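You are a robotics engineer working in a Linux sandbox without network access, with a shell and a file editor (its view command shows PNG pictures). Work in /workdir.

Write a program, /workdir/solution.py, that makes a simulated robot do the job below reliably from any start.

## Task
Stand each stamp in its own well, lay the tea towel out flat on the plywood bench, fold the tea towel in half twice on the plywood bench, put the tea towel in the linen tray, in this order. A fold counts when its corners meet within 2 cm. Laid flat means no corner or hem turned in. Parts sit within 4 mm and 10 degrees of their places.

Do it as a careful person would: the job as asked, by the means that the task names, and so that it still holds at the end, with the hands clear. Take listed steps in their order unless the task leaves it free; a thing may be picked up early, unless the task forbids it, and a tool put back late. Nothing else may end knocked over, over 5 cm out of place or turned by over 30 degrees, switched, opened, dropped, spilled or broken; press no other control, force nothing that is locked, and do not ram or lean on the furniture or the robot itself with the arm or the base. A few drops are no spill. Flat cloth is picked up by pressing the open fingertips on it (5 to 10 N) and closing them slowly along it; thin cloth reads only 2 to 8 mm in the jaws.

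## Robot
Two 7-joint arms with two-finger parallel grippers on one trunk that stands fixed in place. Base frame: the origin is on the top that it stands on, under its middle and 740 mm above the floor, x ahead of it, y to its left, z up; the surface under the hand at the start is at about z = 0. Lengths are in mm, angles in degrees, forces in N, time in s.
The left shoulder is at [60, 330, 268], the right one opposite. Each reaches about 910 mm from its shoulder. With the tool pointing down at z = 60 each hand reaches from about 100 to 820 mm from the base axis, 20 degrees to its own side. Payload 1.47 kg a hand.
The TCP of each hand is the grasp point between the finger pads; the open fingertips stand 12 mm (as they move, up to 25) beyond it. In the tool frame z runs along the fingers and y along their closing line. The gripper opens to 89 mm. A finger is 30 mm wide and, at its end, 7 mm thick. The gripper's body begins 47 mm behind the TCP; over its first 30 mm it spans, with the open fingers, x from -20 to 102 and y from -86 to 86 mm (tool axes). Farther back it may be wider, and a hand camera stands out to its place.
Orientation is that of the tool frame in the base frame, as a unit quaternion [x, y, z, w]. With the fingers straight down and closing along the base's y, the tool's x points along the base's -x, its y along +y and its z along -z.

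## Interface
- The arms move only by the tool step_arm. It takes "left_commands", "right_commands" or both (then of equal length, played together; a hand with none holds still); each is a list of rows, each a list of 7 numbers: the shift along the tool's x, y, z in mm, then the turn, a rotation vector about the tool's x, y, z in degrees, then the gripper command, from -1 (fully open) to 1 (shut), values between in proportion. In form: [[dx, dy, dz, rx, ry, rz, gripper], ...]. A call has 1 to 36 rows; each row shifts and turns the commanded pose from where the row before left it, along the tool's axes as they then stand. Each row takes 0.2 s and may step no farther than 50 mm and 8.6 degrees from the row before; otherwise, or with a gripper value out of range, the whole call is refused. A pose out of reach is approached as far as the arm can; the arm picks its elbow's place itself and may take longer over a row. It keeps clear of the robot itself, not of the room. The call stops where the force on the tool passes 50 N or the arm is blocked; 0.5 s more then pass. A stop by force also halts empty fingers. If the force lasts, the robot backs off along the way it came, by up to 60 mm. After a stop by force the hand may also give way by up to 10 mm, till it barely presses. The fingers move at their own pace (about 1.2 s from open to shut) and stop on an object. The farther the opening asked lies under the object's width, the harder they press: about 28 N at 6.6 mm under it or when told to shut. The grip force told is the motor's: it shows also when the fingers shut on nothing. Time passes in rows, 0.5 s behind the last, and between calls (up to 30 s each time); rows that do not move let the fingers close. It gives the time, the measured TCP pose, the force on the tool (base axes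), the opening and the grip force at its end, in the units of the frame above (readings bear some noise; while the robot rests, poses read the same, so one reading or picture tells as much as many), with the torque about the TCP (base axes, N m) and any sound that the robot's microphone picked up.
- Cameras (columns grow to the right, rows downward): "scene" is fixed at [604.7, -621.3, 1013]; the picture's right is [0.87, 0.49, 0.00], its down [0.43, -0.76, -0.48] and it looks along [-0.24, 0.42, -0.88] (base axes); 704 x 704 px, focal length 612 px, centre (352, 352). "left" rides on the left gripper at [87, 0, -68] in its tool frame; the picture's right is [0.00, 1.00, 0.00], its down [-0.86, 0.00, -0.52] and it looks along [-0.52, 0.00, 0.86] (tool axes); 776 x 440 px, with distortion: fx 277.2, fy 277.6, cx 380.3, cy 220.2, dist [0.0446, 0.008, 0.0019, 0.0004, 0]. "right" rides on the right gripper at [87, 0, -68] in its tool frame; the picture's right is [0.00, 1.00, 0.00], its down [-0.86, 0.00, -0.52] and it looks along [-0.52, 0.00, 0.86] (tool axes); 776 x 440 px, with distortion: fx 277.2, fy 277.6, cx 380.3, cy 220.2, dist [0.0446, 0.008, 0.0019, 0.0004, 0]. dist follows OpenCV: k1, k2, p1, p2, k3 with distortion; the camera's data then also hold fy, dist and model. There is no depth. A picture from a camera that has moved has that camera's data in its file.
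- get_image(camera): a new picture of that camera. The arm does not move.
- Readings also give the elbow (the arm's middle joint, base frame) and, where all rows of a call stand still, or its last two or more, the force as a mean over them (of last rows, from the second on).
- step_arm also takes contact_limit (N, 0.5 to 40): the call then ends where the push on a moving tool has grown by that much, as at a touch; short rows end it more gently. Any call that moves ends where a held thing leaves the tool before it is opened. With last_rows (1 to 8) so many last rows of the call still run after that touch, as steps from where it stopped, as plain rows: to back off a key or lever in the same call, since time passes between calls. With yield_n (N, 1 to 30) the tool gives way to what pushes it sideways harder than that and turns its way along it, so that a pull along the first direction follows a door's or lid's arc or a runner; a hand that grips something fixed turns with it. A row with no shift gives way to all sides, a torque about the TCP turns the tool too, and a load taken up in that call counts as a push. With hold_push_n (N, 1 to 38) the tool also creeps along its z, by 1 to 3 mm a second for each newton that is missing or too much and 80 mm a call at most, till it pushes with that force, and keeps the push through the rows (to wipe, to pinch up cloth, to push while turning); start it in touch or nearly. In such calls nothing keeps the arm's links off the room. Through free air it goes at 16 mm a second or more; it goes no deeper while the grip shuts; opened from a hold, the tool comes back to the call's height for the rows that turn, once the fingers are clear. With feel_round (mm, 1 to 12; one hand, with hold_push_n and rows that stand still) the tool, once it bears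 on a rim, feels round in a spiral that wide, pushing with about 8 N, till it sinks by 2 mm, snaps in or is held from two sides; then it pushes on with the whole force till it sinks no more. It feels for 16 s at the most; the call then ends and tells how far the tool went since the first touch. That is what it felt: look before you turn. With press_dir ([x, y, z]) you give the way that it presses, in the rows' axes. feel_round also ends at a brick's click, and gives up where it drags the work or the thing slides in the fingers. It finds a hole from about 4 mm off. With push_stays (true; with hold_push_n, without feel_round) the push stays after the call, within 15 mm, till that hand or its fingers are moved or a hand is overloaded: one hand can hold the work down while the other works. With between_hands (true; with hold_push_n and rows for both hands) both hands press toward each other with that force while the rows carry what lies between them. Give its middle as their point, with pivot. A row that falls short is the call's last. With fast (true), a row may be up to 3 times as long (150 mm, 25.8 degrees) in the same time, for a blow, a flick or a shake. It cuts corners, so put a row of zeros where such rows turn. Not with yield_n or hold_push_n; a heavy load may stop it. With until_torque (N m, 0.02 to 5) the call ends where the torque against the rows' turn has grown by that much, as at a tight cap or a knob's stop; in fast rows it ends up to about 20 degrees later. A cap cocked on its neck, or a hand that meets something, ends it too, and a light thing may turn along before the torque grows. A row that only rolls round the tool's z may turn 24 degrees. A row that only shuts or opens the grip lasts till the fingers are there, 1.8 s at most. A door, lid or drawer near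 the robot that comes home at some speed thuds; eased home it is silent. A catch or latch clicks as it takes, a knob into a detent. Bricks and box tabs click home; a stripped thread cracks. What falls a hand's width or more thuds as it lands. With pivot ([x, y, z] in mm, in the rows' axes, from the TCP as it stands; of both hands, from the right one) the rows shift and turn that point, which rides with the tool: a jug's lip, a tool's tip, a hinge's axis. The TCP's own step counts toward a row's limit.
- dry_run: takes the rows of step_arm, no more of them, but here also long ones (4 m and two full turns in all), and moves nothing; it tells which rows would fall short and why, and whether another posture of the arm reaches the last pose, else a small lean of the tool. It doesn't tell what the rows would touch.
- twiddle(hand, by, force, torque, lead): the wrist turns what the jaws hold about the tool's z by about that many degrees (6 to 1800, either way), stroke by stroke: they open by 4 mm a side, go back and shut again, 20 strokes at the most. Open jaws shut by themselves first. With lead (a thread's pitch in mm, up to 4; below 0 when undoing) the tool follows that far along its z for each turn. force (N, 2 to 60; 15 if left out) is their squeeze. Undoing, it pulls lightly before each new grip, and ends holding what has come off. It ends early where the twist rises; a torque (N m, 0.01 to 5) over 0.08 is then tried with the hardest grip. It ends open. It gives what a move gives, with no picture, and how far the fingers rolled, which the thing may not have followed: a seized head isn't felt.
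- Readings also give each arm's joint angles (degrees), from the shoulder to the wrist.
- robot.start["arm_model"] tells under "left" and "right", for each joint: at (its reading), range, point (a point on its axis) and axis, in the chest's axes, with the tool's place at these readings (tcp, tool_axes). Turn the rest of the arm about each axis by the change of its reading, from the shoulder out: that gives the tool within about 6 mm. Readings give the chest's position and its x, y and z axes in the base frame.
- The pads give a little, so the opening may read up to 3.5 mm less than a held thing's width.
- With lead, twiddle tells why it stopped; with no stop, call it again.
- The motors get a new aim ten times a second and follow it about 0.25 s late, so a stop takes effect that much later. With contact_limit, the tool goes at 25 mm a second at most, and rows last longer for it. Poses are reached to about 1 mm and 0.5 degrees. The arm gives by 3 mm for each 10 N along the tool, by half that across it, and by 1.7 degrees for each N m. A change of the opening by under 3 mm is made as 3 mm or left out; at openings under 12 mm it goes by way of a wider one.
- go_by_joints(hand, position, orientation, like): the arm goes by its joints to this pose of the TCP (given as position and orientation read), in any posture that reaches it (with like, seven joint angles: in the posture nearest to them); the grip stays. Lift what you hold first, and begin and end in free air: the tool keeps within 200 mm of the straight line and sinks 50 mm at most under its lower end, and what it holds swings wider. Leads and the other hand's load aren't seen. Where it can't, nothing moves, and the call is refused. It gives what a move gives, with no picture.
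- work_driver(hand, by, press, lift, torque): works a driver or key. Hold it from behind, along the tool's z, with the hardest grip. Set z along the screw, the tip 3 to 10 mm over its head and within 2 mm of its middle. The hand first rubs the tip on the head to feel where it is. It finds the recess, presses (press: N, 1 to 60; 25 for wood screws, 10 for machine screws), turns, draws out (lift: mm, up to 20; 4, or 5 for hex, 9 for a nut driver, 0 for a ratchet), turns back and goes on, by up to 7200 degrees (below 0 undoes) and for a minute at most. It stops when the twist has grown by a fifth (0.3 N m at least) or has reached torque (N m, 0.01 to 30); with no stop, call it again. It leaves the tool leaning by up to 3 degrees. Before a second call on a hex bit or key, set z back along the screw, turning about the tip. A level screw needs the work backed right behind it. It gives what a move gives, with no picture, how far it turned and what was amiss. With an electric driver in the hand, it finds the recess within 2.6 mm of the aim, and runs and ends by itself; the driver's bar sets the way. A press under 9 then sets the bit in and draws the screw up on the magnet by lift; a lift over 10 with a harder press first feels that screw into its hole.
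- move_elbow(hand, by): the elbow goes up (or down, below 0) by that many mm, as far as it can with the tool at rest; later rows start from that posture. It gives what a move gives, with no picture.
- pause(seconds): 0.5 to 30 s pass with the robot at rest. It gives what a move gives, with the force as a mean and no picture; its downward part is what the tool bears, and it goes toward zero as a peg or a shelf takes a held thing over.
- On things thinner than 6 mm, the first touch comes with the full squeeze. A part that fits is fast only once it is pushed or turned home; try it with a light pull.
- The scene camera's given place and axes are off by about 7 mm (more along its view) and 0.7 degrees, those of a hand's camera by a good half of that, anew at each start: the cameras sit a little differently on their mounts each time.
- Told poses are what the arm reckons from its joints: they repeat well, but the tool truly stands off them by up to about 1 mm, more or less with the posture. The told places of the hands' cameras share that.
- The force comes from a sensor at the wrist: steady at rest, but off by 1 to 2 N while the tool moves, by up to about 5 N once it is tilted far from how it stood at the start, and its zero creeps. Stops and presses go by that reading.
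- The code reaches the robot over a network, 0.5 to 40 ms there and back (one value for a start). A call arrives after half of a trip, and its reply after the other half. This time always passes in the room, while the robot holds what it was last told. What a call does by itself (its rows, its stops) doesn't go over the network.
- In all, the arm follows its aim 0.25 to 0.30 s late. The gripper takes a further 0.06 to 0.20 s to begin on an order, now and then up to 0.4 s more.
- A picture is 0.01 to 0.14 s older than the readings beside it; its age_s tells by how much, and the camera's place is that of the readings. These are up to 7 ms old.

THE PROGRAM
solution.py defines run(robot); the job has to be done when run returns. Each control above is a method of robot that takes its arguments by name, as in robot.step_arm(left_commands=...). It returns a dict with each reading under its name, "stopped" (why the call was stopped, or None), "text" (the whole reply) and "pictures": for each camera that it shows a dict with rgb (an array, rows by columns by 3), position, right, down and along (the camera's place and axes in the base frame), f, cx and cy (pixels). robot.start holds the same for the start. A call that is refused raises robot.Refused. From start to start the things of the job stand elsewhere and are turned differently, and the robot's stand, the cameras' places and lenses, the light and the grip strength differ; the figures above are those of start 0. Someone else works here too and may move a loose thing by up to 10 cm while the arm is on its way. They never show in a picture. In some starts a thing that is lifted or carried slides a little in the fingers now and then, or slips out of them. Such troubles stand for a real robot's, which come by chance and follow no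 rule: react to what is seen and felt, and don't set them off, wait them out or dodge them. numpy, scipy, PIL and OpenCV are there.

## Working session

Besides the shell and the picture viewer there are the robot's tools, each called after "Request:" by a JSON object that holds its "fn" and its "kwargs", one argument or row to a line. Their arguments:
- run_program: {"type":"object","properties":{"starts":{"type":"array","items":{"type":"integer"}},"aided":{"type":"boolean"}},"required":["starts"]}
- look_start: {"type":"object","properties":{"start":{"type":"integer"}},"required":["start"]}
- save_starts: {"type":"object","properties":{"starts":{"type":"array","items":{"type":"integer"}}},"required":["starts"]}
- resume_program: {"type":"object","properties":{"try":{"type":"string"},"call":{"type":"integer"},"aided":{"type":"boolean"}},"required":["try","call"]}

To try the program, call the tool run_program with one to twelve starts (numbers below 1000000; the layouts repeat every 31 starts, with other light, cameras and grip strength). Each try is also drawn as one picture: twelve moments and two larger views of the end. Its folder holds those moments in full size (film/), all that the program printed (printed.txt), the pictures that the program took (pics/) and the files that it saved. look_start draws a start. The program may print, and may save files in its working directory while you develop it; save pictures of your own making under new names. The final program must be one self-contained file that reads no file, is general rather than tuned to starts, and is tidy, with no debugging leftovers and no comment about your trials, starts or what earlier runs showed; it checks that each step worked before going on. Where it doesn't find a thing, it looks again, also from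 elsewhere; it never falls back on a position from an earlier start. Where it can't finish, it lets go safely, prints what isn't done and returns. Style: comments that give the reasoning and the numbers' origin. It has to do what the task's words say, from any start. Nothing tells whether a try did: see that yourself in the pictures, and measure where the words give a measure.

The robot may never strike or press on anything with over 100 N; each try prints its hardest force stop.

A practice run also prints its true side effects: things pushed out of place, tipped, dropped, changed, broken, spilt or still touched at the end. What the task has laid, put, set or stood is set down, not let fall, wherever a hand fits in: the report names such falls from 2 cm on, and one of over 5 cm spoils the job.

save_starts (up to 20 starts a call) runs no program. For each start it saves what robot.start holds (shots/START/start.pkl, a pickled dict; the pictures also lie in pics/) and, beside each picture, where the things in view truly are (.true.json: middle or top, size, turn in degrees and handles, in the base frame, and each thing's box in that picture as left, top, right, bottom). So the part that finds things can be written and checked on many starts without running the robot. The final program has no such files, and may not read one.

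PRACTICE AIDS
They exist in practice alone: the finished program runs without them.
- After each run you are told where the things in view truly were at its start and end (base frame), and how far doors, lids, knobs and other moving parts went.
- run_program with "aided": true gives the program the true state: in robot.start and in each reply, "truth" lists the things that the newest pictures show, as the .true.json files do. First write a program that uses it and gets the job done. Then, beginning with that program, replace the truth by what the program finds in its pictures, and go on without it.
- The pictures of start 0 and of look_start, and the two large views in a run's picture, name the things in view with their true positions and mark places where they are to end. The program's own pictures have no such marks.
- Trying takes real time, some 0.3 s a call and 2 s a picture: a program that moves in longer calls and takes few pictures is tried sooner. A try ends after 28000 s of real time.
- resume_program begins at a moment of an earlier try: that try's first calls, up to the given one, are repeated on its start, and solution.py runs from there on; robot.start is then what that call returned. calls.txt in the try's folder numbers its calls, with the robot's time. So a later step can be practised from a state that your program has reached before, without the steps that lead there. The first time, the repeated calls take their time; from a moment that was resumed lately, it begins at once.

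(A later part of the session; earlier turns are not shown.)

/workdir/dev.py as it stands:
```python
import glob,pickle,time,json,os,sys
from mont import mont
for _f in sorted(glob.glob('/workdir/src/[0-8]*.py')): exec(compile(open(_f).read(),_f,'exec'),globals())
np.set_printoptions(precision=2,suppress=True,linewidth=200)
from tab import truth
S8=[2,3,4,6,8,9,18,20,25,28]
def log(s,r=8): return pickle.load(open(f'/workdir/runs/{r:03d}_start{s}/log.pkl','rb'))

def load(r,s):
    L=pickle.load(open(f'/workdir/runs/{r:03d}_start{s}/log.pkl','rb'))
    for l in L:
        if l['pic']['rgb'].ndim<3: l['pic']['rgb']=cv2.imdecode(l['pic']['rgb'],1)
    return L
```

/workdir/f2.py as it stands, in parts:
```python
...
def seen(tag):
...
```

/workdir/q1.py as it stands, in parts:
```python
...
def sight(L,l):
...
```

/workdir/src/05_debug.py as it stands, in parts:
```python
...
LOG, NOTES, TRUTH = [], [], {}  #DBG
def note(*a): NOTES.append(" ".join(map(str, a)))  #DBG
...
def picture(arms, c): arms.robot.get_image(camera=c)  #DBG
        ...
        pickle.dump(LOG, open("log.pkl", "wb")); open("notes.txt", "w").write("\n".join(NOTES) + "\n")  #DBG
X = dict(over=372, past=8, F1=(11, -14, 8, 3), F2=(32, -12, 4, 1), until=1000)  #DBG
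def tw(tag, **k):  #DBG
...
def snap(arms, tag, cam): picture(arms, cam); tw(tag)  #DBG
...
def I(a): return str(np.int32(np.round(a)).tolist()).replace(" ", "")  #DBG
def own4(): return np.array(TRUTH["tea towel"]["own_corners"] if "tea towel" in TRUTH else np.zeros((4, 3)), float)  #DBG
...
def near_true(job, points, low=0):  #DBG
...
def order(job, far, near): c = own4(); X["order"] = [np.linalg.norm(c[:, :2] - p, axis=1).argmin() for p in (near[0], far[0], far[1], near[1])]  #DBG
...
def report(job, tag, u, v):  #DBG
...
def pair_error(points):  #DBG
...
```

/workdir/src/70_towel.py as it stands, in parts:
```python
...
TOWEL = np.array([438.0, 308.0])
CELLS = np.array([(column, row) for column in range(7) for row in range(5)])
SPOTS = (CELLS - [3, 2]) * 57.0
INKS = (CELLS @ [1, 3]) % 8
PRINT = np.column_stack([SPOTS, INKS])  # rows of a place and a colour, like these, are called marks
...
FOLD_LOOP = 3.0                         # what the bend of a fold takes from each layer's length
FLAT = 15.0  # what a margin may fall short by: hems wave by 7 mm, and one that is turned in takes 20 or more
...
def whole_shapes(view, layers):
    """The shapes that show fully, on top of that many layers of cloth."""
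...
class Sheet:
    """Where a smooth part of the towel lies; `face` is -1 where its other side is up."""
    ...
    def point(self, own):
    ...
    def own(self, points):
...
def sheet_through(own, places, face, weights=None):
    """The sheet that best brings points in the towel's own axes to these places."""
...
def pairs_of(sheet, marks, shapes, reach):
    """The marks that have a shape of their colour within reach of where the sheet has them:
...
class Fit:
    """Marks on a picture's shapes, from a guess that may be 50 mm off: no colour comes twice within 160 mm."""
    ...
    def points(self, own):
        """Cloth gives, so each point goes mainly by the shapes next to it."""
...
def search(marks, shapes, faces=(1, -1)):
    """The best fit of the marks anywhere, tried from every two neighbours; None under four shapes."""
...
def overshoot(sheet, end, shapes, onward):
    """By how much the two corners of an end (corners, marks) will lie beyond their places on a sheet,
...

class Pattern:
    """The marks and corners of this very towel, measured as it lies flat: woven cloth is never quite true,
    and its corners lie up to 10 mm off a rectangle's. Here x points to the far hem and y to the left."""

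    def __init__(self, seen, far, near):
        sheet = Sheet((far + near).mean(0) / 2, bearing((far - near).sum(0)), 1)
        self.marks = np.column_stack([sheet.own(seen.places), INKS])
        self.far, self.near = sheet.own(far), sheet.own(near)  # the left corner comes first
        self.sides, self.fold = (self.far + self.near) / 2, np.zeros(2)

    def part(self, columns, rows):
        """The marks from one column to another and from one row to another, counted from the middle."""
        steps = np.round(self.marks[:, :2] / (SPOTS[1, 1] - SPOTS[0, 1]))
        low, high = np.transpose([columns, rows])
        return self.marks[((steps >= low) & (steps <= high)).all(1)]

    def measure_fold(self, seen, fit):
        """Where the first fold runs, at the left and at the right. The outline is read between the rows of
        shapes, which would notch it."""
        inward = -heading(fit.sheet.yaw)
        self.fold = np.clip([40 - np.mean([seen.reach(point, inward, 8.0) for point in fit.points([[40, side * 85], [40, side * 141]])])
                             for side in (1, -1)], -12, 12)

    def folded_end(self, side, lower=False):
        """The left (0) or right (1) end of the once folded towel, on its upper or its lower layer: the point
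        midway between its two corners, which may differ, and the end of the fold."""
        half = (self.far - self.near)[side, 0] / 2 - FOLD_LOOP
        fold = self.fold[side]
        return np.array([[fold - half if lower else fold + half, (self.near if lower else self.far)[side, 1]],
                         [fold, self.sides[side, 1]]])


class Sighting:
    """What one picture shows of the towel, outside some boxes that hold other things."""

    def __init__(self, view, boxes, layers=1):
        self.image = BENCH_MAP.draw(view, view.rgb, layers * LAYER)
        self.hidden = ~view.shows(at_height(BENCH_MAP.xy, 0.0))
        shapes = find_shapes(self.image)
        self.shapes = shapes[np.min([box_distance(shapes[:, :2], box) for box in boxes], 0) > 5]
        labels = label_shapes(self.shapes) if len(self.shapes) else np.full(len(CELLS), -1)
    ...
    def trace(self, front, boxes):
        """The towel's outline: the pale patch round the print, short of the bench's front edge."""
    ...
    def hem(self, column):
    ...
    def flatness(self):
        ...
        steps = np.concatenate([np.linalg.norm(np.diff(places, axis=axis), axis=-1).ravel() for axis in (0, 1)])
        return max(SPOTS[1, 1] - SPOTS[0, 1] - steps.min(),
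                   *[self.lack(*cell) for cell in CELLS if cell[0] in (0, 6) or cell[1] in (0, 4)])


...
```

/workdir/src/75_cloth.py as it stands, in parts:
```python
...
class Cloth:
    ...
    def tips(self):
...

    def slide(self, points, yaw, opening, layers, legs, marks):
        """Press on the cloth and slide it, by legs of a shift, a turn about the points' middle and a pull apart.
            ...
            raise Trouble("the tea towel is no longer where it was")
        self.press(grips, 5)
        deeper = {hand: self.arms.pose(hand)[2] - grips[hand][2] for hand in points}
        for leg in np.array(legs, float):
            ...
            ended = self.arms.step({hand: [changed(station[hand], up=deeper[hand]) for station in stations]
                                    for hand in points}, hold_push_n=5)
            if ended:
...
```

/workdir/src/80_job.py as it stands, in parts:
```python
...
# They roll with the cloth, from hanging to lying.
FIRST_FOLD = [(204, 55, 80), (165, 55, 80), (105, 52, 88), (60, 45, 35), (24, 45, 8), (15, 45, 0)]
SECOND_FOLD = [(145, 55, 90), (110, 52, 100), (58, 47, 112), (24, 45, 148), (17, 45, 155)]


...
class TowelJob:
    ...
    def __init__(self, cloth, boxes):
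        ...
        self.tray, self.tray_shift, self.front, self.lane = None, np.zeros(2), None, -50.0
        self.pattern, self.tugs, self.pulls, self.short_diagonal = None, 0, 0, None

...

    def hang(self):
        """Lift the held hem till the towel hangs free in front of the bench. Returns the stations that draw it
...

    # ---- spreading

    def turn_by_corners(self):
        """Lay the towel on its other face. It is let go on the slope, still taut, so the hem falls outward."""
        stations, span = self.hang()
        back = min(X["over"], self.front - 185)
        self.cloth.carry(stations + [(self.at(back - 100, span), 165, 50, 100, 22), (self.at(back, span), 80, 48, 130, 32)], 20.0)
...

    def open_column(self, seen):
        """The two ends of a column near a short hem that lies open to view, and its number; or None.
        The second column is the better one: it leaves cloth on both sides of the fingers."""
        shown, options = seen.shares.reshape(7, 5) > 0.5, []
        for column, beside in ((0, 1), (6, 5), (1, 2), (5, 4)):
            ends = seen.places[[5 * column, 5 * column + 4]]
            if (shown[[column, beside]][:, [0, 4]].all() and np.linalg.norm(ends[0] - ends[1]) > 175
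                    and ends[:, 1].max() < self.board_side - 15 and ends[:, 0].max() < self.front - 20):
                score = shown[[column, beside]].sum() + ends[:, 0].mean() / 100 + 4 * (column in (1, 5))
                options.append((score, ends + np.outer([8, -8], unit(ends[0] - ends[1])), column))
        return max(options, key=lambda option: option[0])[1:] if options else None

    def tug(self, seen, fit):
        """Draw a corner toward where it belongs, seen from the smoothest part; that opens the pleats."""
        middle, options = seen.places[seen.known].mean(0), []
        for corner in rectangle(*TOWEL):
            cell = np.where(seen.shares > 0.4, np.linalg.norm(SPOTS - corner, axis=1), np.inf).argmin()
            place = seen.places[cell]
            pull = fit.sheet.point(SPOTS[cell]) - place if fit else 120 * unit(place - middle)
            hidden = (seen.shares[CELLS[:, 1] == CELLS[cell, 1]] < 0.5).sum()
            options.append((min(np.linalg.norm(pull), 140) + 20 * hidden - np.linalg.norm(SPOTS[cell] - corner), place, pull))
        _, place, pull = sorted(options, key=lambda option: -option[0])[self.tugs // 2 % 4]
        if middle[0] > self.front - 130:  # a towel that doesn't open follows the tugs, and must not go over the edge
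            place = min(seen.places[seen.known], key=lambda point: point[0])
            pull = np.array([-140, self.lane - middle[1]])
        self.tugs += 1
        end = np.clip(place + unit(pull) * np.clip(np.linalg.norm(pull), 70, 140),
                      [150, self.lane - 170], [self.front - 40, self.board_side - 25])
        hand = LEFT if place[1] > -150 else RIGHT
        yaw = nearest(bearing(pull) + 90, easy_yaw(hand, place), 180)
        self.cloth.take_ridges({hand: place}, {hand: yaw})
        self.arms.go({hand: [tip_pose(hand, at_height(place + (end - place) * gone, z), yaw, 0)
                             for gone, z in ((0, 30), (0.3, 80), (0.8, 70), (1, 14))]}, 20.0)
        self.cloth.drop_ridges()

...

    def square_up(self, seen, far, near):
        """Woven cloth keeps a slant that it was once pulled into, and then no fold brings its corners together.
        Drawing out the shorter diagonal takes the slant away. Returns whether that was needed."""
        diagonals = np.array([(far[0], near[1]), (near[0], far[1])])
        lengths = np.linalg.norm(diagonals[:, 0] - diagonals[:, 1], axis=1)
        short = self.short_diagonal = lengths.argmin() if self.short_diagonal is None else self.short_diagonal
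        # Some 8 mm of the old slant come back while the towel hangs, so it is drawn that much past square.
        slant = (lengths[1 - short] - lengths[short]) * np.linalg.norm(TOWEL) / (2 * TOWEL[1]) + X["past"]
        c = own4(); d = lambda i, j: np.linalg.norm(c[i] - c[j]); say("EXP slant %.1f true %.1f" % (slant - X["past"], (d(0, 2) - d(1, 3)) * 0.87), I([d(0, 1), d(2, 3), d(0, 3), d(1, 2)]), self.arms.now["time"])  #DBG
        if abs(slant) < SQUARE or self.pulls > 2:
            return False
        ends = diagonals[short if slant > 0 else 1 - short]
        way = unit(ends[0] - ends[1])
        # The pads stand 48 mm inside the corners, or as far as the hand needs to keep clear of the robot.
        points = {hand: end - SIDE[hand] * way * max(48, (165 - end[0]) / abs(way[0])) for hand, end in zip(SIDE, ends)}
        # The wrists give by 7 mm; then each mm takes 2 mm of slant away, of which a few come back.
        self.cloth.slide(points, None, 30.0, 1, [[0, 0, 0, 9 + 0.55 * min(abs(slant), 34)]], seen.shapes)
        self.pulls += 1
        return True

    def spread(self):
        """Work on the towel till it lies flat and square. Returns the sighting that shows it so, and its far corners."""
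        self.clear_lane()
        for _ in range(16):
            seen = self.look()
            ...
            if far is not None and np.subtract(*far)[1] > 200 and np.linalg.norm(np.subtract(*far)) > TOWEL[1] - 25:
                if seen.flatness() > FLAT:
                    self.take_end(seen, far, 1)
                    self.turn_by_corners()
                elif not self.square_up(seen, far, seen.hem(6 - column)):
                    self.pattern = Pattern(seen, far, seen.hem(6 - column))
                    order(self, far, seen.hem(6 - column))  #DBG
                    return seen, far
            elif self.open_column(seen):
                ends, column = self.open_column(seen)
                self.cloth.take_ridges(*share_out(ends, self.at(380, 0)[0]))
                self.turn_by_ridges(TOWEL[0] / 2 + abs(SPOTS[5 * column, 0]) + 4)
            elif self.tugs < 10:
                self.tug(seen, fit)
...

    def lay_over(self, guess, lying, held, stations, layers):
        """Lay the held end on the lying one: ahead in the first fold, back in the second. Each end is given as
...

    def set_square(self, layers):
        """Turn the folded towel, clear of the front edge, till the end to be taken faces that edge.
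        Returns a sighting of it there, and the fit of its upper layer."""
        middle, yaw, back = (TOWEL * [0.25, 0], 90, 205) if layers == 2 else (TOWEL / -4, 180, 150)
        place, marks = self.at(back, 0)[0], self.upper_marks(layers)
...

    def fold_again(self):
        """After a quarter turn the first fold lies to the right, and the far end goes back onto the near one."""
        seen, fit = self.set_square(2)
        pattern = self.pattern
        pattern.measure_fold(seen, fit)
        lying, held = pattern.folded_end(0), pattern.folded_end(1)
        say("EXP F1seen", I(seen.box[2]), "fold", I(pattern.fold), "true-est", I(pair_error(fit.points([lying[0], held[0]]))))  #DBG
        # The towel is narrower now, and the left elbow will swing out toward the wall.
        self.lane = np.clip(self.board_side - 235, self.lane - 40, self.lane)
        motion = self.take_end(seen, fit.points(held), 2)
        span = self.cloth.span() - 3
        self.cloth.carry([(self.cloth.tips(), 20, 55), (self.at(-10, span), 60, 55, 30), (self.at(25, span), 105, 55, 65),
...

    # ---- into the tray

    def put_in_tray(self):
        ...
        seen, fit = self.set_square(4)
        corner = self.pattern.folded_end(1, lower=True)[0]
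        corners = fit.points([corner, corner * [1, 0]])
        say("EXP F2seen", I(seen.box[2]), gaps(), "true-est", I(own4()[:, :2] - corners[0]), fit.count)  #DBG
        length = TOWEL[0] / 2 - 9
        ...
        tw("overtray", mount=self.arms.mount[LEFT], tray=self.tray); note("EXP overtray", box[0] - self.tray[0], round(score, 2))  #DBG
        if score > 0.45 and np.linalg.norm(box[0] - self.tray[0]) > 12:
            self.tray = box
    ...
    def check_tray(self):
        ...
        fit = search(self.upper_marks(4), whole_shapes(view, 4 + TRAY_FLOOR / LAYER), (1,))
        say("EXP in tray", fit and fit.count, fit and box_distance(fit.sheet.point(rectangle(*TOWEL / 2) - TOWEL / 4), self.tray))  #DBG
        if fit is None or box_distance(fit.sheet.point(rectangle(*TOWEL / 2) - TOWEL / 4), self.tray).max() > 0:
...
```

```bash
cd /workdir && cat > q2.py <<'E'
from q1 import *
for r,ss in ((34,(0,1,6,12,17,22,10)),(31,(11,12,18,22,27,7))):
  for s in ss:
    L=load(r,s);n=0
    for l in [l for l in L if l.get('tag')=='S' and 'tea towel' in l['truth']][:8]:
        try: seen=sight(L,l)
        except Exception: continue
        if (seen.shares>.5).sum()<35: continue
        c=np.array(l['truth']['tea towel']['own_corners'])[:,:2];fit=search(PRINT,seen.shapes);nom=np.array([[-1,-1],[1,-1],[1,1],[-1,1]])*TOWEL/2
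        d=lambda i,j:np.linalg.norm(c[i]-c[j])
        # affine fit
        A=np.column_stack([SPOTS,np.ones(35)]);M=np.linalg.lstsq(A,seen.places,rcond=None)[0];sh=438*(unit(M[0])@unit(M[1]))
        e=(fit.sheet.own(c)-fit.sheet.own(fit.points(nom)));e-=e.mean(0)
        print(r,s,'slant %.0f printslant %.0f'%((d(0,2)-d(1,3))*.87,sh),'scale %.3f %.3f'%(np.linalg.norm(M[0]),np.linalg.norm(M[1])),I(e),flush=True);n+=1
        if n>2: break
E
python3 q2.py; grep -h "EXP overtray" runs/03[14]_start*/notes.txt runs/029_start*/notes.txt
```

```text
34 0 slant 22 printslant 21 scale 1.004 0.998 [[-2,-4],[0,6],[-1,0],[4,-3]]
34 0 slant 23 printslant 20 scale 1.006 1.001 [[-4,-4],[1,7],[0,1],[3,-4]]
34 0 slant -1 printslant -18 scale 0.998 0.972 [[0,-5],[0,5],[-2,2],[2,-2]]
34 1 slant 23 printslant 23 scale 1.007 1.001 [[-2,-4],[-1,5],[-2,1],[5,-3]]
34 1 slant 23 printslant 22 scale 1.008 1.003 [[-2,-3],[-1,6],[-1,0],[4,-3]]
34 1 slant 0 printslant -8 scale 1.002 0.987 [[0,-4],[0,2],[-1,2],[1,-1]]
34 6 slant 24 printslant 21 scale 1.003 0.997 [[-1,-6],[0,8],[-3,3],[4,-6]]
34 6 slant 26 printslant 20 scale 1.000 1.003 [[-2,-6],[0,9],[-3,3],[4,-7]]
34 6 slant -0 printslant -19 scale 0.995 0.968 [[1,-7],[1,7],[-3,3],[2,-3]]
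34 12 slant 23 printslant 25 scale 1.003 0.991 [[1,-7],[0,9],[-4,2],[3,-5]]
34 12 slant 24 printslant 22 scale 1.006 0.996 [[-1,-7],[1,10],[-2,2],[2,-5]]
34 12 slant -3 printslant -23 scale 0.993 0.961 [[3,-8],[0,7],[-3,3],[1,-3]]
34 17 slant 19 printslant 20 scale 1.002 0.996 [[0,-3],[-2,6],[-2,0],[4,-3]]
34 17 slant 23 printslant 18 scale 1.004 1.001 [[-4,-4],[-1,7],[-1,0],[5,-3]]
34 17 slant -2 printslant -18 scale 0.997 0.971 [[0,-4],[-1,4],[-1,0],[2,0]]
34 22 slant 24 printslant 21 scale 1.008 1.007 [[-2,-4],[0,6],[-2,3],[4,-5]]
34 22 slant 25 printslant 21 scale 1.008 1.006 [[-3,-4],[0,6],[0,3],[4,-4]]
34 22 slant -2 printslant -20 scale 0.989 0.976 [[-1,-4],[1,4],[-1,3],[1,-3]]
34 10 slant 19 printslant 19 scale 1.004 0.992 [[2,-4],[-1,9],[-5,1],[4,-6]]
34 10 slant 20 printslant 17 scale 1.005 0.999 [[-1,-4],[0,9],[-3,1],[4,-6]]
34 10 slant -5 printslant -19 scale 0.996 0.967 [[3,-5],[0,7],[-5,1],[2,-3]]
31 11 slant 23 printslant 21 scale 1.006 1.002 [[-1,-2],[-1,9],[-3,0],[4,-6]]
31 11 slant 23 printslant 21 scale 1.004 1.006 [[-2,-3],[0,9],[-2,-1],[4,-5]]
31 11 slant 3 printslant -10 scale 1.004 0.981 [[0,-4],[0,6],[-3,1],[3,-3]]
31 12 slant 15 printslant 18 scale 1.005 1.005 [[2,-4],[-1,6],[-2,1],[1,-2]]
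31 12 slant 19 printslant 19 scale 1.001 1.007 [[-3,-4],[2,7],[-1,0],[2,-3]]
31 12 slant 4 printslant -3 scale 1.004 0.992 [[0,-5],[1,6],[-2,1],[1,-1]]
31 18 slant 18 printslant 21 scale 1.004 1.004 [[1,-3],[0,6],[-3,2],[2,-5]]
31 18 slant 25 printslant 21 scale 1.003 1.006 [[-3,-4],[0,7],[0,2],[4,-5]]
31 18 slant 3 printslant -7 scale 1.003 0.986 [[0,-5],[0,5],[-1,2],[1,-2]]
31 22 slant 8 printslant 17 scale 1.013 1.008 [[4,-5],[3,6],[-12,3],[5,-3]]
31 22 slant 21 printslant 18 scale 1.011 1.007 [[-1,-6],[0,6],[0,3],[1,-3]]
31 22 slant 1 printslant -12 scale 0.998 0.982 [[0,-5],[2,4],[-2,4],[1,-3]]
31 27 slant 23 printslant 16 scale 1.007 1.001 [[-4,-3],[-1,5],[0,0],[6,-3]]
31 27 slant 24 printslant 16 scale 1.008 1.002 [[-4,-3],[-1,6],[0,0],[5,-3]]
31 27 slant 5 printslant -9 scale 1.005 0.981 [[-2,-4],[0,4],[-1,2],[3,-2]]
31 7 slant 19 printslant 14 scale 1.002 1.007 [[0,-5],[-1,7],[-3,3],[3,-5]]
31 7 slant 21 printslant 14 scale 1.007 1.008 [[-3,-5],[0,7],[-2,2],[4,-4]]
31 7 slant 3 printslant -12 scale 0.998 0.983 [[0,-6],[1,6],[-2,2],[2,-2]]
EXP overtray [-1. -4.] 0.55
EXP overtray [-1.  5.] 0.64
EXP overtray [-4. -4.] 0.78
EXP overtray [-40. -13.] 0.54
EXP overtray [ 2. -1.] 0.7
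EXP overtray [2. 2.] 0.68
EXP overtray [ 2. -4.] 0.7
EXP overtray [-40.   8.] 0.5
```

```bash
cd /workdir && cp -r src src_034 && cat f5.py; grep -h "EXP lay" runs/034_start*/printed.txt; cat x2/ident.py | head -c 600; ls; cat e9.py | head -30
```

```text
from fake import *
import traceback
V='-p' in sys.argv
G['say']=G['note']=(print if V else lambda *a:None)
W={}
def shapes_of(sheet,marks): return np.column_stack([sheet.point(marks[:,:2]),marks[:,2],np.ones(len(marks))*1.1])
class Seen:
    def __init__(s):
        s.shapes=W['shapes'].copy();s.places=s.shapes[:,:2];s.known=np.ones(len(s.places),bool);s.shares=s.shapes[:,3];c=W['out'];s.overhangs=c[:,0].max()>W['F']-8
        m,_,y=cv2.minAreaRect(np.float32(c));y=nearest(y,0,90);s.box=np.array(m),y,np.ptp(turned(c,-y),axis=0)
    def box_end(s,a): c=W['out'];c=c[np.argsort(-a*c[:,0])[:2]];return c[np.argsort(-c[:,1])]
    def hem(s,col): return s.box_end(1 if s.places[5*col,0]>s.places[17,0] else -1)
    def flatness(s): W['n']+=1;return 99 if W['n']<3 else 3
def put(sheet,marks,low,high): W['shapes']=shapes_of(sheet,marks);W['out']=sheet.point(np.array([low,[low[0],high[1]],high,[high[0],low[1]]],float))
sl=Cloth.slide
def slide(s,points,yaw,opening,layers,legs,marks):
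    X['name']='slide%d'%layers;sl(s,points,yaw,opening,layers,legs,marks);m=np.mean(list(points.values()),0);d=np.sum(legs,0)
    W['shapes'][:,:2]=m+d[:2]+turned(W['shapes'][:,:2]-m,d[2]);W['out']=m+d[:2]+turned(W['out']-m,d[2])
Cloth.slide=slide
TowelJob.look=lambda s,ahead=390.,layers=1:(s.look_down(LEFT,np.array([ahead,s.lane]),-270,480 if layers==1 else 430),Seen())[1]
def ft(s): s.look_down(RIGHT,W['tray'][0],-90);s.tray=(W['tray'][0]+s.tray_shift,*W['tray'][1:])
TowelJob.find_tray=ft
A.look=lambda s,h:None;A.force=lambda s,h:np.zeros(3)
G['whole_shapes']=lambda v,l:W['shapes'];G['snap']=lambda a,tag,c:tw_(tag);G['picture']=G['jaws']=G['order']=G['report']=lambda *a:None
Pattern.measure_fold=lambda s,a,b:None;G['pair_error']=lambda p:[0]
lo=TowelJob.lay_over
def lay(s,guess,lying,held,st,layers):
    X['name']='lay%d'%layers;P=s.pattern;g=Sheet(guess.middle+[5,12],guess.yaw+2,guess.face);top=sheet_through(held[0],g.point(lying[0]),1)
    W['shapes']=np.vstack([shapes_of(g,lying[1]),shapes_of(top,held[1])]);lo(s,guess,lying,held,st,layers)
    if layers==1: put(top,P.part((1,3),(-2,2)),[0,-154],[219,154])
    else: put(top,P.part((-3,-1),(-2,-1)),[-219,-154],[0,0])
    X['name']='after%d'%layers
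TowelJob.lay_over=lay
def tw_(tag,**k):
    if tag=='low': X['name']='low';put(Sheet([W['F']+15-219,W['T'].lane],2,-1),PRINT,-TOWEL/2,TOWEL/2)
    if tag=='held': X['name']='held'
    if tag=='overtray': X['name']='tray'
G['tw']=tw_
TowelJob.check_tray=lambda s:s.look_down(RIGHT,s.tray[0],-90,400);G['spot_tray']=lambda v,a,b:((a,0,TRAY_SIZE),.6)
sq=TowelJob.square_up
def squ(s,seen,far,near):
    X['name']='square';k=s.pulls;d=np.array([0,[22,-22,-6,-6][k]]);r=sq(s,seen,far+d/2,near-d/2);X['name']='aftersq';return r
TowelJob.square_up=squ
st=A.step
def step(s,paths,**o):
    st(s,paths,**o)
    for h in paths: E.append(s.k[h].elbow*[1,SIDE[h],1])
A.step=step
for s in (range(31) if sys.argv[1]=='all' else map(int,sys.argv[1].split(','))):
    E=[];t=truth(s);b=np.array(t['stamp board']['centre'][:2]);a=A();tr=t['linen tray'];X['name']='start'
    T=TowelJob(Cloth(a),[(b,0.0,BOARD_SIZE),(b-[70,0],0.0,HOLDER_SIZE)]);W.update(T=T,n=0,F=b[0]+199,tray=(np.array((tr.get('top') or tr['centre'])[:2]),nearest(tr['yaw']+90,0,180),TRAY_SIZE));T.front=W['F']
    put(Sheet([W['F']-25-219,-70],6,1),PRINT,-TOWEL/2,TOWEL/2);X['rounds']=1
    print('start',s);r=T.run();T.cloth.park(SIDE);print('   ',r,'lane',int(T.lane),'shift',I(T.tray_shift),'rows',a.rowsn,'elbow x min',int(np.min(E,0)[0]),'y max',int(np.max(E,0)[1]),'wall',b[1]+355)
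EXP lay 11 over -10 [-18,-1] (5, '[-10,4]') 356.4
EXP lay 24 over -13 [-13,-14] (3, '[-13,-9]') 451.0
EXP lay 11 over -7 [1,-14] (5, '[-7,3]') 358.3
EXP lay 4 over -10 [-2,-18] (5, '[-11,3]') 367.1
EXP lay 24 over 2 [-7,15] (3, '[2,-3]') 468.9
EXP lay 11 over -17 [-27,-7] (5, '[-18,2]') 402.6
EXP lay 11 over -16 [-28,-2] (5, '[-15,1]') 370.1
EXP lay 32 over -2 [2,-6] (3, '[-1,-12]') 467.3
EXP lay 11 over -16 [-23,-8] (5, '[-16,4]') 286.7
EXP lay 32 over 0 [2,-1] (3, '[0,-9]') 384.5
EXP lay 11 over -12 [-7,-16] (5, '[-11,3]') 404.9
EXP lay 40 over 1 [5,-3] (3, '[1,10]') 502.6
EXP lay 11 over -15 [-3,-26] (5, '[-15,0]') 353.3
EXP lay 32 over 0 [0,0] (3, '[0,5]') 452.1
EXP lay 11 over -19 [-26,-11] (5, '[-19,5]') 343.5
EXP lay 24 over -12 False (1, '[-18,-8]') 516.7
EXP lay 11 over -14 [-20,-6] (5, '[-14,9]') 374.8
EXP lay 24 over 0 [5,-5] (3, '[1,-13]') 471.4

IDENT={3: [401, 231, 1017, -207, 912], 39: [389, 252, 1029, -99, 926], 23: [349, 179, 933, 74, 915], 33: [356, 296, 916, -531, 750], 8: [383, 260, 1053, 54, 892], 5: [465, 357, 1419, -312, 1543], 17: [417, 201, 398, -921, 790], 35: [384, 259, 1372, 170, 1568], 26: [471, 399, 1056, -300, 829], 27: [427, 477, 996, 329, 907], 21: [380, 263, 1173, -92, 789], 9: [402, 228, 903, 448, 813], 2: [414, 504, 1356, 362, 1549], 57: [349, 305, 1411, 17, 1011], 11: [335, 203, 1190, -179, 755], 25: [356, 163, 540, -605, 950], 13: [404, 326, 1048, 162, 917], 6: [399, 350, 861, 286, 892], 14: [351, 343, 1366, __pycache__
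an10.py
an11.py
an12.py
an13.py
an14.py
an15.py
an16.py
an17.py
an3.py
an5.py
an6.py
an7.py
an8.py
an9.py
br.sh
build.sh
bx.sh
cam.py
ctx.py
dev.py
e1.py
e2.py
e3.py
e4.py
e5.py
e6.py
e7.py
e8.py
e9.py
f1.py
f2.py
f3.py
f4.py
f5.py
fake.py
fit.py
fits.pkl
g1.py
g2.py
g3.py
g4.py
g5.py
ik.py
j1.py
k1.py
k2.py
k3.py
k4.py
k5.py
m10.py
m11.py
m12.py
m13.py
m6.py
m7.py
m8.py
m9.py
mk.py
mkr.py
mont.py
mounts.pkl
p1.py
p2.py
pics
q1.py
q2.py
ref.npy
rel.py
runs
sh1.py
shots
show.py
solution.py
src
src_029
src_031
src_034
src_old
start0
t1.py
t10.py
t11.py
t12.py
t2.py
t3.py
t4.py
t5.py
t6.py
t7.py
t8.py
t9.py
tab.py
v
v1.py
v2.py
vf.py
vs.py
vt.py
vw.py
vw2.py
vy.py
vz.py
w1.py
x
x2
from dev import *
for r,s in [(31,s) for s in (6,12,18,3,7,10,22,27,4,11)]+[(29,s) for s in (1,2,20,27,3,7)]:
    L=load(r,s); b=[t for l in L for n,t in l['truth'].items() if n=='stamp board']; bc=np.array((b[0].get('centre') or b[0]['top'])[:2]);F=bc[0]+199
    k=[i for i,l in enumerate(L) if l.get('tag')=='F1'][0]; l=[l for l in L[:k] if l.get('tag')=='S'][-1]
    tr=[t for q in L[:k] for n,t in q['truth'].items() if n=='linen tray'][-1]
    boxes=[(bc,0.0,BOARD_SIZE)];tray=(np.array((tr.get('top') or tr['centre'])[:2]),nearest(tr['yaw']+90,0,180),TRAY_SIZE)
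    S=lambda l,n:Sighting(View(l['pic'],l['mount']),boxes,n).trace(F,boxes+[tray])
    seen=S(l,1);column=max((0,6),key=lambda c:seen.places[5*c,0]);P=Pattern(seen,seen.hem(column),seen.hem(6-column))
    o=[i for i,l in enumerate(L) if l.get('tag')=='out' and i>k][0]; l=[l for l in L[:o] if l.get('tag')=='F1'][-1]
    seen=S(l,2);fit=search(P.part((1,3),(-2,2)),seen.shapes,(1,));P.measure_fold(seen,fit);TRUTH.update(l['truth'])
    out='%d/%d fold %s err near,far %s'%(r,s,I(P.fold),I(pair_error(fit.points([P.folded_end(0)[0],P.folded_end(1)[0]]))))
    idx=[i for i,l in enumerate(L) if l.get('tag')=='F2' and l['cam']=='left']
    outs=[i for i,l in enumerate(L) if l.get('tag')=='out' and idx and i>idx[0]]
    if outs:
        l=L[max(j for j in idx if j<outs[0])];seen=S(l,4);fit=search(P.part((-3,-1),(-2,-1)),seen.shapes,(1,));TRUTH.update(l['truth'])
        if fit: c=P.folded_end(1,True)[0];out+=' packet '+I(own4()[:,:2]-fit.points([c])[0])+' mean '+I(own4()[:,:2].mean(0)-fit.points([c])[0])
    print(out)
```

```bash
cd /workdir && python3 - <<'E'
import re
p='src/70_towel.py';s=open(p).read()
s=s.replace("SPOTS = (CELLS - [3, 2]) * 57.0\n","PITCH = 57.0\nSPOTS = (CELLS - [3, 2]) * PITCH\n")
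s=s.replace("max(SPOTS[1, 1] - SPOTS[0, 1] - steps.min(),","max(PITCH - steps.min(),")
a=s.index("class Pattern:");b=s.index("class Sighting:")
s=s[:a]+'''class Pattern:
    """The marks and corners of the towel as it lies flat, with x toward the far hem and y to the left.
    Woven cloth is never quite true: its corners lie up to 10 mm off where the shapes next to them say."""

    def __init__(self, seen, far, near):
        self.sheet = Sheet((far + near).mean(0) / 2, bearing((far - near).sum(0)), 1)
        self.marks = np.column_stack([np.round(self.sheet.own(seen.places) / PITCH) * PITCH, INKS])
        ideal = rectangle(*TOWEL)[[0, 3, 1, 2]]  # far, then near; the left corner comes first
        off = np.vstack([far, near]) - Fit(self.sheet, self.marks, seen.shapes).points(ideal)
        self.far, self.near = np.split(ideal + turned(off, -self.sheet.yaw), 2)
        self.fold = np.zeros(2)

    def part(self, columns, rows):
        """The marks from one column to another and from one row to another, counted from the middle."""
        steps = np.round(self.marks[:, :2] / PITCH)
        low, high = np.transpose([columns, rows])
        return self.marks[((steps >= low) & (steps <= high)).all(1)]

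    def corners(self, seen):
        """The far and the near corners of a towel that has only wrinkled since it lay flat."""
        fits = [Fit(self.sheet, self.part(columns, (-2, 2)), seen.shapes) for columns in ((2, 3), (-3, -2))]
        if min(fit.count for fit in fits) < 6:
            raise Trouble("the tea towel is no longer where it was")
        return fits[0].points(self.far), fits[1].points(self.near)

    def measure_fold(self, seen, fit):
        """Where the first fold runs, at the left and at the right. The outline is read between the rows of
        shapes, which would notch it."""
        inward = -heading(fit.sheet.yaw)
        reaches = [[seen.reach(point, inward, 8.0) for point in fit.points([[40, side * 85], [40, side * 141]])]
                   for side in (1, -1)]
        self.fold = np.clip(40 - np.mean(reaches, 1), -12, 12) - FOLD_LOOP

    def folded_end(self, side, layer):
        """The left (0) or right (1) end of the once folded towel, on its upper (1) or its lower (-1) layer:
        the point midway between its two corners, which may differ, and the end of the fold."""
        far, near, fold = self.far[side], self.near[side], self.fold[side]
        return np.array([[fold + layer * (far - near)[0] / 2, (far if layer > 0 else near)[1]],
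                         [fold + layer * FOLD_LOOP, (far + near)[1] / 2]])


'''+s[b:]
open(p,'w').write(s)

p='src/80_job.py';s=open(p).read()
s=s.replace('''FIRST_FOLD = [(204, 55, 80), (165, 55, 80), (105, 52, 88), (60, 45, 35), (24, 45, 8), (15, 45, 0)]
SECOND_FOLD = [(145, 55, 90), (110, 52, 100), (58, 47, 112), (24, 45, 148), (17, 45, 155)]
''','''FOLD_WAYS = {1: [(204, 55, 80), (165, 55, 80), (105, 52, 88), (60, 45, 35), (24, 45, 8), (15, 45, 0)],
             2: [(140, 55, 80), (112, 55, 80), (72, 52, 80), (45, 45, 35), (26, 45, 8), (17, 45, 0)]}
''')
s=s.replace("self.pattern, self.tugs, self.pulls, self.short_diagonal = None, 0, 0, None","self.pattern, self.tugs, self.squared = None, 0, False")
a=s.index("    def hang(self):");b=s.index("    # ---- spreading")
s=s[:a]+'''    def hang(self, length):
        """Lift the held end till the towel hangs free in front of the bench. Returns the stations that draw it
        back on over the edge, which strips out a lower hem that would curl under, and the hands' span."""
        span, top, size = self.cloth.span() - 4, length + 6, length / TOWEL[0]
        out = -28 if size == 1 else -42  # two layers gape
        self.cloth.carry([(self.cloth.tips(), 20, 55)] + [(self.at(back, span), z * top, *rest) for back, z, *rest in (
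            (0, 0.2, 55, 40, -5), (30, 0.5, 60, 80, -10), (20, 0.77, 60, 80, -20), (0, 1, 60, 80, -30),
            (out, 1, 60, 80, -35))], 30.0)
        snap(self.arms, "hang", "scene"); c = own4(); d = lambda i, j: np.linalg.norm(c[i] - c[j]); say("EXP hang slant %.1f" % ((d(0, 2) - d(1, 3)) * 0.87), I(c[1] - c[0]) if size < 1 else "", I(c[2] - c[3]) if size < 1 else "")  #DBG
        return [(self.at(back, span), z * top, *rest) for back, z, *rest in (
            (out, 1, 60, 80, -35), (out, 0.8, 60, 80, -30), (70 * size, 0.72, 60, 80, -10), (180 * size, 0.574, 55, 80, 5))], span

'''+s[b:]
s=s.replace('''        stations, span = self.hang()
        back = min(''','''        stations, span = self.hang(TOWEL[0])
        back = min(''')
a=s.index("    def open_column(self, seen):");b=s.index("        self.tugs += 1")
s=s[:a]+'''    def open_column(self, seen):
        """Two places to pinch, at the ends of a column near a short hem that lies open to view, and the length
        of the towel beyond them; or None. The second column is the better one: it leaves cloth on both sides
        of the fingers."""
        shown, options = seen.shares.reshape(7, 5) > 0.5, []
        for column, beside in ((0, 1), (6, 5), (1, 2), (5, 4)):
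            ends, nexts = (seen.places[[5 * one, 5 * one + 4]] for one in (column, beside))
            if (shown[[column, beside]][:, [0, 4]].all() and np.linalg.norm(ends[0] - ends[1]) > 175
                    and ends[:, 1].max() < self.board_side - 15 and ends[:, 0].max() < self.front - 20):
                score = shown[[column, beside]].sum() + ends[:, 0].mean() / 100 + 4 * (column in (1, 5))
                options.append((score, ends, unit(nexts - ends), abs(SPOTS[5 * column, 0])))
        if not options:
            return None
        _, ends, inward, from_middle = max(options, key=lambda option: option[0])
        # What is missing of the margin is tucked under. A pinch would crease the corner of that part for good.
        tucked = TOWEL[0] / 2 - from_middle - 2 * FOLD_LOOP - 2 * np.array([seen.reach(*ray) for ray in zip(ends, -inward)])
        shifts = np.where(tucked < 25, np.maximum(tucked + 38, 25), np.minimum(tucked - 38, 25))
        c = own4()[:, :2]; say("EXP tucked", I(tucked), I(shifts), "true", I([(c[np.linalg.norm(c - e - 30 * i, axis=1).argmin()] - e) @ i for e, i in zip(ends, inward)]))  #DBG
        return (ends + shifts[:, None] * inward + np.outer([8, -8], unit(ends[0] - ends[1])),
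                TOWEL[0] / 2 + from_middle - shifts.min())

    def tug(self, seen, fit):
        """Seen from the smoothest part, one corner has been pushed in the most. The cloth that lies nearest
        to that corner's place is drawn toward it, which opens the pleats."""
        places = seen.shapes[seen.shapes[:, 3] > 0.3, :2]
        middle, corners = places.mean(0), rectangle(*2 * SPOTS[-1])
        pulls = (fit.sheet.point(corners) if fit else middle + corners)[:, None] - places
        gaps = np.linalg.norm(pulls, axis=-1)
        corner = np.argsort(-gaps.min(1))[self.tugs // 2 % 4]
        place, pull = places[gaps[corner].argmin()], pulls[corner, gaps[corner].argmin()]
        if middle[0] > self.front - 130:  # a towel that doesn't open follows the tugs, and must not go over the edge
            place, pull = places[places[:, 0].argmin()], np.array([-140, self.lane - middle[1]])
        say("EXP tug", I(place - own4()[2, :2]), I(pull), fit and fit.count, I(gaps.min(1)))  #DBG
'''+s[b:]
a=s.index("    def square_up(self, seen, far, near):");b=s.index("    def spread(self):")
s=s[:a]+'''    def square_up(self, seen, far, near):
        """Woven cloth keeps a slant that it was once pulled into, and then no fold brings its corners together.
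        Drawing out the shorter diagonal takes the slant away. Returns a new sighting, and the far corners."""
        short = None
        for _ in range(2):
            diagonals = np.array([(far[0], near[1]), (near[0], far[1])])
            lengths = np.linalg.norm(diagonals[:, 0] - diagonals[:, 1], axis=1)
            short = lengths.argmin() if short is None else short
            slant = (lengths[1 - short] - lengths[short]) * np.linalg.norm(TOWEL) / (2 * TOWEL[1])
            c = own4(); d = lambda i, j: np.linalg.norm(c[i] - c[j]); say("EXP slant %.1f true %.1f" % (slant, (d(0, 2) - d(1, 3)) * 0.87), I([d(0, 1), d(2, 3), d(0, 3), d(1, 2)]), I(near_true(self, np.vstack([far, near])) - np.vstack([far, near])), self.arms.now["time"])  #DBG
            if slant < SQUARE or self.squared:
                break
            ends = diagonals[short]
            way = unit(ends[0] - ends[1])
            # The pads stand just inside the corners, or as far in as the hand needs to keep clear of the robot.
            points = {hand: end - SIDE[hand] * way * max(X["inset"], (165 - end[0]) / abs(way[0])) for hand, end in zip(SIDE, ends)}
            # The wrists give by 7 mm. Part of the rest only makes wrinkles, which come out again.
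            self.cloth.slide(points, None, 20.0, 1, [[0, 0, 0, 9 + X["gain"] * min(slant, 28)]], seen.shapes, 7)
            seen = self.look()
            far, near = self.pattern.corners(seen)
        self.squared = True
        return seen, far

'''+s[b:]
s=s.replace('''Work on the towel till it lies flat and square. Returns the sighting that shows it so, and its far corners.''','''Work on the towel till it lies flat. Returns the sighting that shows it so, and its far and near corners.''')
s=s.replace('''                if seen.flatness() > FLAT:
                    self.take_end(seen, far, 1)
                    self.turn_by_corners()
                elif not self.square_up(seen, far, seen.hem(6 - column)):
                    self.pattern = Pattern(seen, far, seen.hem(6 - column))
                    order(self, far, seen.hem(6 - column))  #DBG
                    return seen, far
            elif self.open_column(seen):
                ends, column = self.open_column(seen)
                self.cloth.take_ridges(*share_out(ends, self.at(380, 0)[0]))
                self.turn_by_ridges(TOWEL[0] / 2 + abs(SPOTS[5 * column, 0]) + 4)
''','''                if seen.flatness() <= FLAT:
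                    order(self, far, seen.hem(6 - column))  #DBG
                    return seen, far, seen.hem(6 - column)
                self.take_end(seen, far, 1)
                self.turn_by_corners()
            elif column_ends := self.open_column(seen):
                self.cloth.take_ridges(*share_out(column_ends[0], self.at(380, 0)[0]))
                self.turn_by_ridges(column_ends[1] + 4)
''')
a=s.index("    def lay_over(");b=s.index("    def set_square(")
s=s[:a]+'''    def fold(self, layers, lying, held):
        """Hang the towel up by the held end and draw it back on till half of it lies; then lay that end ahead,
        on the lying one. Each end is given as its two corners and the marks next to it.

        The hands come down a roof's slope, so that the part in the air hangs straight and pulls at nothing.
        Where the corners land is settled early, when the fold forms; the hands can change little at the end.
        So the print is checked half-way down, and if the fold isn't right, they go up and form it anew."""
        length, stations, (lead, aim, last, tries) = TOWEL[layers - 1], FOLD_WAYS[layers], X["F%d" % layers]
        size, (back_on, span) = length / TOWEL[0], self.hang(length)
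        turn = (self.at(340 * size, span), 170 * size, 50, 80, 25 if layers == 1 else 10)
        self.cloth.carry(back_on + [turn], 20.0)
        self.cloth.carry([turn, (self.at(275 * size, span), 196 * size, 55, 80, 8), (self.at(236 * size, span), *stations[0])], 15.0)
        guess = sheet_through(lying[0], self.at(20, span), -1 if layers == 1 else 1)
        for again in range(tries)[::-1]:
            fit = Fit(guess, lying[1], whole_shapes(self.arms.look(LEFT), layers))
            tw("apex", mount=self.arms.mount[LEFT])  #DBG
            if fit.count < 3:
                raise Undone("the tea towel shifted while it was folded")
            guess, corners = fit.sheet, fit.points(lying[0])
            across = unit(corners[0] - corners[1])
            onward, ends = turned(across, -90), pair_at(corners.mean(0), bearing(across), span)
            say("EXP apex", fit.count, I(corners - [self.front, self.lane]), "true", I(near_true(self, corners, 1) - corners) if layers == 1 else I(own4()[own4()[:, 2] < 40, :2] - corners[0]))  #DBG
            way = [(ends - onward * (z - lead + more), z, *angles) for (z, *angles), more in zip(stations, (28 * size, 0, 0))]
            self.cloth.carry(way, 14.0)
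            shapes = whole_shapes(self.arms.look(LEFT), layers + 2)
            tw("check", mount=self.arms.mount[LEFT])  #DBG
            laid = sheet_through(held[0], corners, 1)
            own, places = pairs_of(laid, held[1], shapes, 40)
            over = np.mean((places - laid.point(own)) @ onward) if len(own) > 1 else aim
            o2 = overshoot(laid, held, shapes, onward); say("EXP lay", round(lead), "over", round(over), o2 is not None and I(o2), overshoot.more, self.arms.now["time"])  #DBG
            if abs(over - aim) < 6 or not again:
                break
            self.cloth.carry(way[::-1], 14.0)
            lead += np.clip(aim - over, -15, 15)
        # The lifted hem springs on as it lies down.
        self.cloth.carry(way[2:] + [(ends - onward * max(z - lead, last), z, *angles) for z, *angles in stations[3:]], 12.0)
        snap(self.arms, "laid", "scene"); note("EXP laid", gaps()); picture(self.arms, LEFT); tw("laid", mount=self.arms.mount[LEFT])  #DBG
        self.cloth.drop_corners(20 + 2 * layers)
        snap(self.arms, "folded", "scene"); report(self, "F%d" % layers, onward, across)  #DBG

    def fold_once(self):
        seen, far, near = self.spread()
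        pattern = self.pattern = Pattern(seen, far, near)
        self.take_end(*self.square_up(seen, far, near), 1)
        self.fold(1, (pattern.near, pattern.part((-3, -2), (-2, 2))), (pattern.far, pattern.part((1, 1), (-2, 2))))

    def upper_marks(self, layers):
        """The marks that lie on top after one fold, or after two."""
        return self.pattern.part((1, 3), (-2, 2 if layers == 2 else -1))

'''+s[b:]
s=s.replace("(TOWEL / -4, 180, 150)","(TOWEL * [0.25, -0.25], 0, 150)")
a=s.index("    def fold_again(self):");b=s.index("    # ---- into the tray")
s=s[:a]+'''    def fold_again(self):
        """After a quarter turn the first fold lies to the right. Hanging turns the lower layer up."""
        seen, fit = self.set_square(2)
        pattern = self.pattern
        pattern.measure_fold(seen, fit)
        held = pattern.folded_end(1, 1)
        say("EXP F1seen", I(seen.box[2]), "fold", I(pattern.fold), "true-est", I(pair_error(fit.points([pattern.folded_end(0, 1)[0], held[0]]))), I(own4()[1] - own4()[0]), I(own4()[2] - own4()[3]))  #DBG
        self.take_end(seen, fit.points(held), 2)
        self.fold(2, (pattern.folded_end(0, -1), pattern.part((-3, -1), (1, 2))), (held, pattern.part((1, 3), (-1, -1))))

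'''+s[b:]
s=s.replace('''        corner = self.pattern.folded_end(1, lower=True)[0]
        corners = fit.points([corner, corner * [1, 0]])
        say("EXP F2seen", I(seen.box[2]), gaps(), "true-est", I(own4()[:, :2] - corners[0]), fit.count)  #DBG''','''        corner = self.pattern.folded_end(1, 1)[0]
        corners = fit.points([corner * [1, 0], corner])
        say("EXP F2seen", I(seen.box[2]), gaps(), "true-est", I(own4()[:, :2] - corners[1]), fit.count)  #DBG''')
s=s.replace("rectangle(*TOWEL / 2) - TOWEL / 4)","rectangle(*TOWEL / 2) + TOWEL * [0.25, -0.25])")
s=s.replace("if score > 0.45 and np.linalg","if score > 0.6 and np.linalg")
open(p,'w').write(s)

p='src/75_cloth.py';s=open(p).read()
s=s.replace("def slide(self, points, yaw, opening, layers, legs, marks):","def slide(self, points, yaw, opening, layers, legs, marks, force=5):")
s=s.replace("        self.press(grips, 5)\n        deeper","        self.press(grips, force)\n        deeper").replace("for hand in points}, hold_push_n=5)","for hand in points}, hold_push_n=force)")
open(p,'w').write(s)
p='src/05_debug.py';s=open(p).read()
s=s.replace("past=8, F1=(11, -14, 8, 3), F2=(32, -12, 4, 1)","inset=40, gain=1.1, F1=(11, -14, 8, 3), F2=(14, -12, 8, 1)")
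open(p,'w').write(s)
E
python3 --version; cat > q3.py <<'E'
from q1 import *
say=print
for d in sorted(glob.glob('runs/03[14]_start*')+glob.glob('runs/029_start*')+glob.glob('runs/028_start*'))[int(sys.argv[1])::2]:
    r,s=int(d[5:8]),int(d.split('start')[1])
    L=load(r,s);S=[l for l in L if l.get('tag')=='S' and 'tea towel' in l['truth']]
    if not S: continue
    b=[t for m in L for n_,t in m['truth'].items() if n_=='stamp board'][0];bc=np.array((b.get('centre') or b['top'])[:2]);box=(bc,0.0,BOARD_SIZE)
    class C: arms=None
    class Stop(Exception): pass
    def stop(*a): raise Stop
    C.take_ridges=stop
    for l in S[:2]:
        T=TowelJob(C,[box]);T.front=bc[0]+199;TRUTH.update(l['truth']);seen=sight(L,l).trace(T.front,[box]);print(r,s,end=' ')
        if T.open_column(seen): break
        try: T.tug(seen,search(PRINT,seen.shapes))
        except Stop: pass
E
(python3 q3.py 0 > /tmp/o1 2>&1 & python3 q3.py 1 > /tmp/o2 2>&1; wait); sort /tmp/o1 /tmp/o2
```

```text
Python 3.13.15
28 0 EXP tucked [119,16] [25,54] true [46,8]
28 1 EXP tucked [120,17] [25,55] true [47,8]
28 18 EXP tucked [122,12] [25,50] true [46,10]
28 22 EXP tucked [121,16] [25,54] true [48,6]
28 26 EXP tucked [117,14] [25,52] true [53,10]
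28 30 EXP tucked [118,12] [25,50] true [58,11]
28 31 EXP tucked [118,15] [25,53] true [46,8]
28 32 EXP tucked [125,17] [25,55] true [44,7]
28 36 EXP tucked [56,3] [18,41] true [36,-4]
28 36 EXP tug [207,51] [36,138] 6 [123,73,60,142]
28 49 EXP tucked [120,13] [25,51] true [45,8]
28 5 EXP tucked [63,6] [25,44] true [41,1]
28 5 EXP tug [253,5] [-7,185] 6 [122,72,60,185]
28 57 EXP tucked [115,13] [25,51] true [51,8]
29 0 EXP tucked [119,14] [25,52] true [46,8]
29 1 EXP tucked [121,14] [25,52] true [50,9]
29 12 EXP tucked [119,12] [25,50] true [53,9]
29 2 EXP tucked [46,13] [8,51] true [41,4]
29 2 EXP tug [18,28] [-27,105] 5 [108,90,57,103]
29 20 EXP tucked [36,-1] [-2,37] true [-1,8]
29 20 EXP tug [112,-114] [-35,-106] 7 [92,112,53,19]
29 27 EXP tug [21,31] [33,163] 5 [166,40,66,72]
29 27 EXP tug [81,-193] [-24,-111] 8 [55,113,56,112]
29 3 EXP tucked [116,16] [25,54] true [50,11]
29 7 EXP tucked [46,8] [8,46] true [19,12]
29 7 EXP tug [112,-116] [-37,-111] 6 [83,117,56,92]
31 10 EXP tucked [116,9] [25,47] true [40,6]
31 10 EXP tug [205,54] [40,135] 6 [123,70,58,140]
31 11 EXP tucked [54,-1] [16,37] true [36,-5]
31 11 EXP tug [211,26] [49,135] 6 [123,72,58,144]
31 12 EXP tucked [119,11] [25,49] true [55,7]
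31 18 EXP tucked [121,13] [25,51] true [47,9]
31 22 EXP tucked [121,14] [25,52] true [51,7]
31 27 EXP tucked [119,2] [25,40] true [69,-36]
31 27 EXP tug [20,30] [31,160] 6 [163,43,65,161]
31 3 EXP tucked [117,12] [25,50] true [52,11]
31 4 EXP tug [214,5] [61,128] 6 [121,80,58,142]
31 4 EXP tug [91,-187] [42,-171] 4 [177,77,116,129]
31 6 EXP tucked [117,12] [25,50] true [52,13]
31 7 EXP tug [137,56] [135,113] 6 [143,133,56,176]
31 7 EXP tug [250,-17] [-7,184] 6 [111,92,56,185]
34 0 EXP tucked [116,15] [25,53] true [47,8]
34 1 EXP tucked [120,14] [25,52] true [51,9]
34 10 EXP tucked [50,4] [12,42] true [34,2]
34 10 EXP tug [24,33] [-5,123] 6 [123,70,58,50]
34 12 EXP tucked [120,11] [25,49] true [55,9]
34 17 EXP tucked [120,14] [25,52] true [53,9]
34 18 EXP tucked [119,13] [25,51] true [47,9]
34 22 EXP tucked [120,13] [25,51] true [51,6]
34 27 EXP tug [183,-92] [58,-225] 6 [8,213,233,8]
34 27 EXP tug [21,31] [-143,86] 6 [167,139,50,149]
34 3 EXP tucked [118,13] [25,51] true [52,11]
34 4 EXP tug [117,-64] [-24,174] 4 [144,98,55,176]
34 4 EXP tug [214,5] [60,128] 6 [121,79,58,142]
34 6 EXP tucked [121,12] [25,50] true [52,13]
34 7 EXP tug [112,-116] [-40,-108] 5 [86,115,54,74]
34 7 EXP tug [47,-44] [-83,279] 4 [291,59,21,138]
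```

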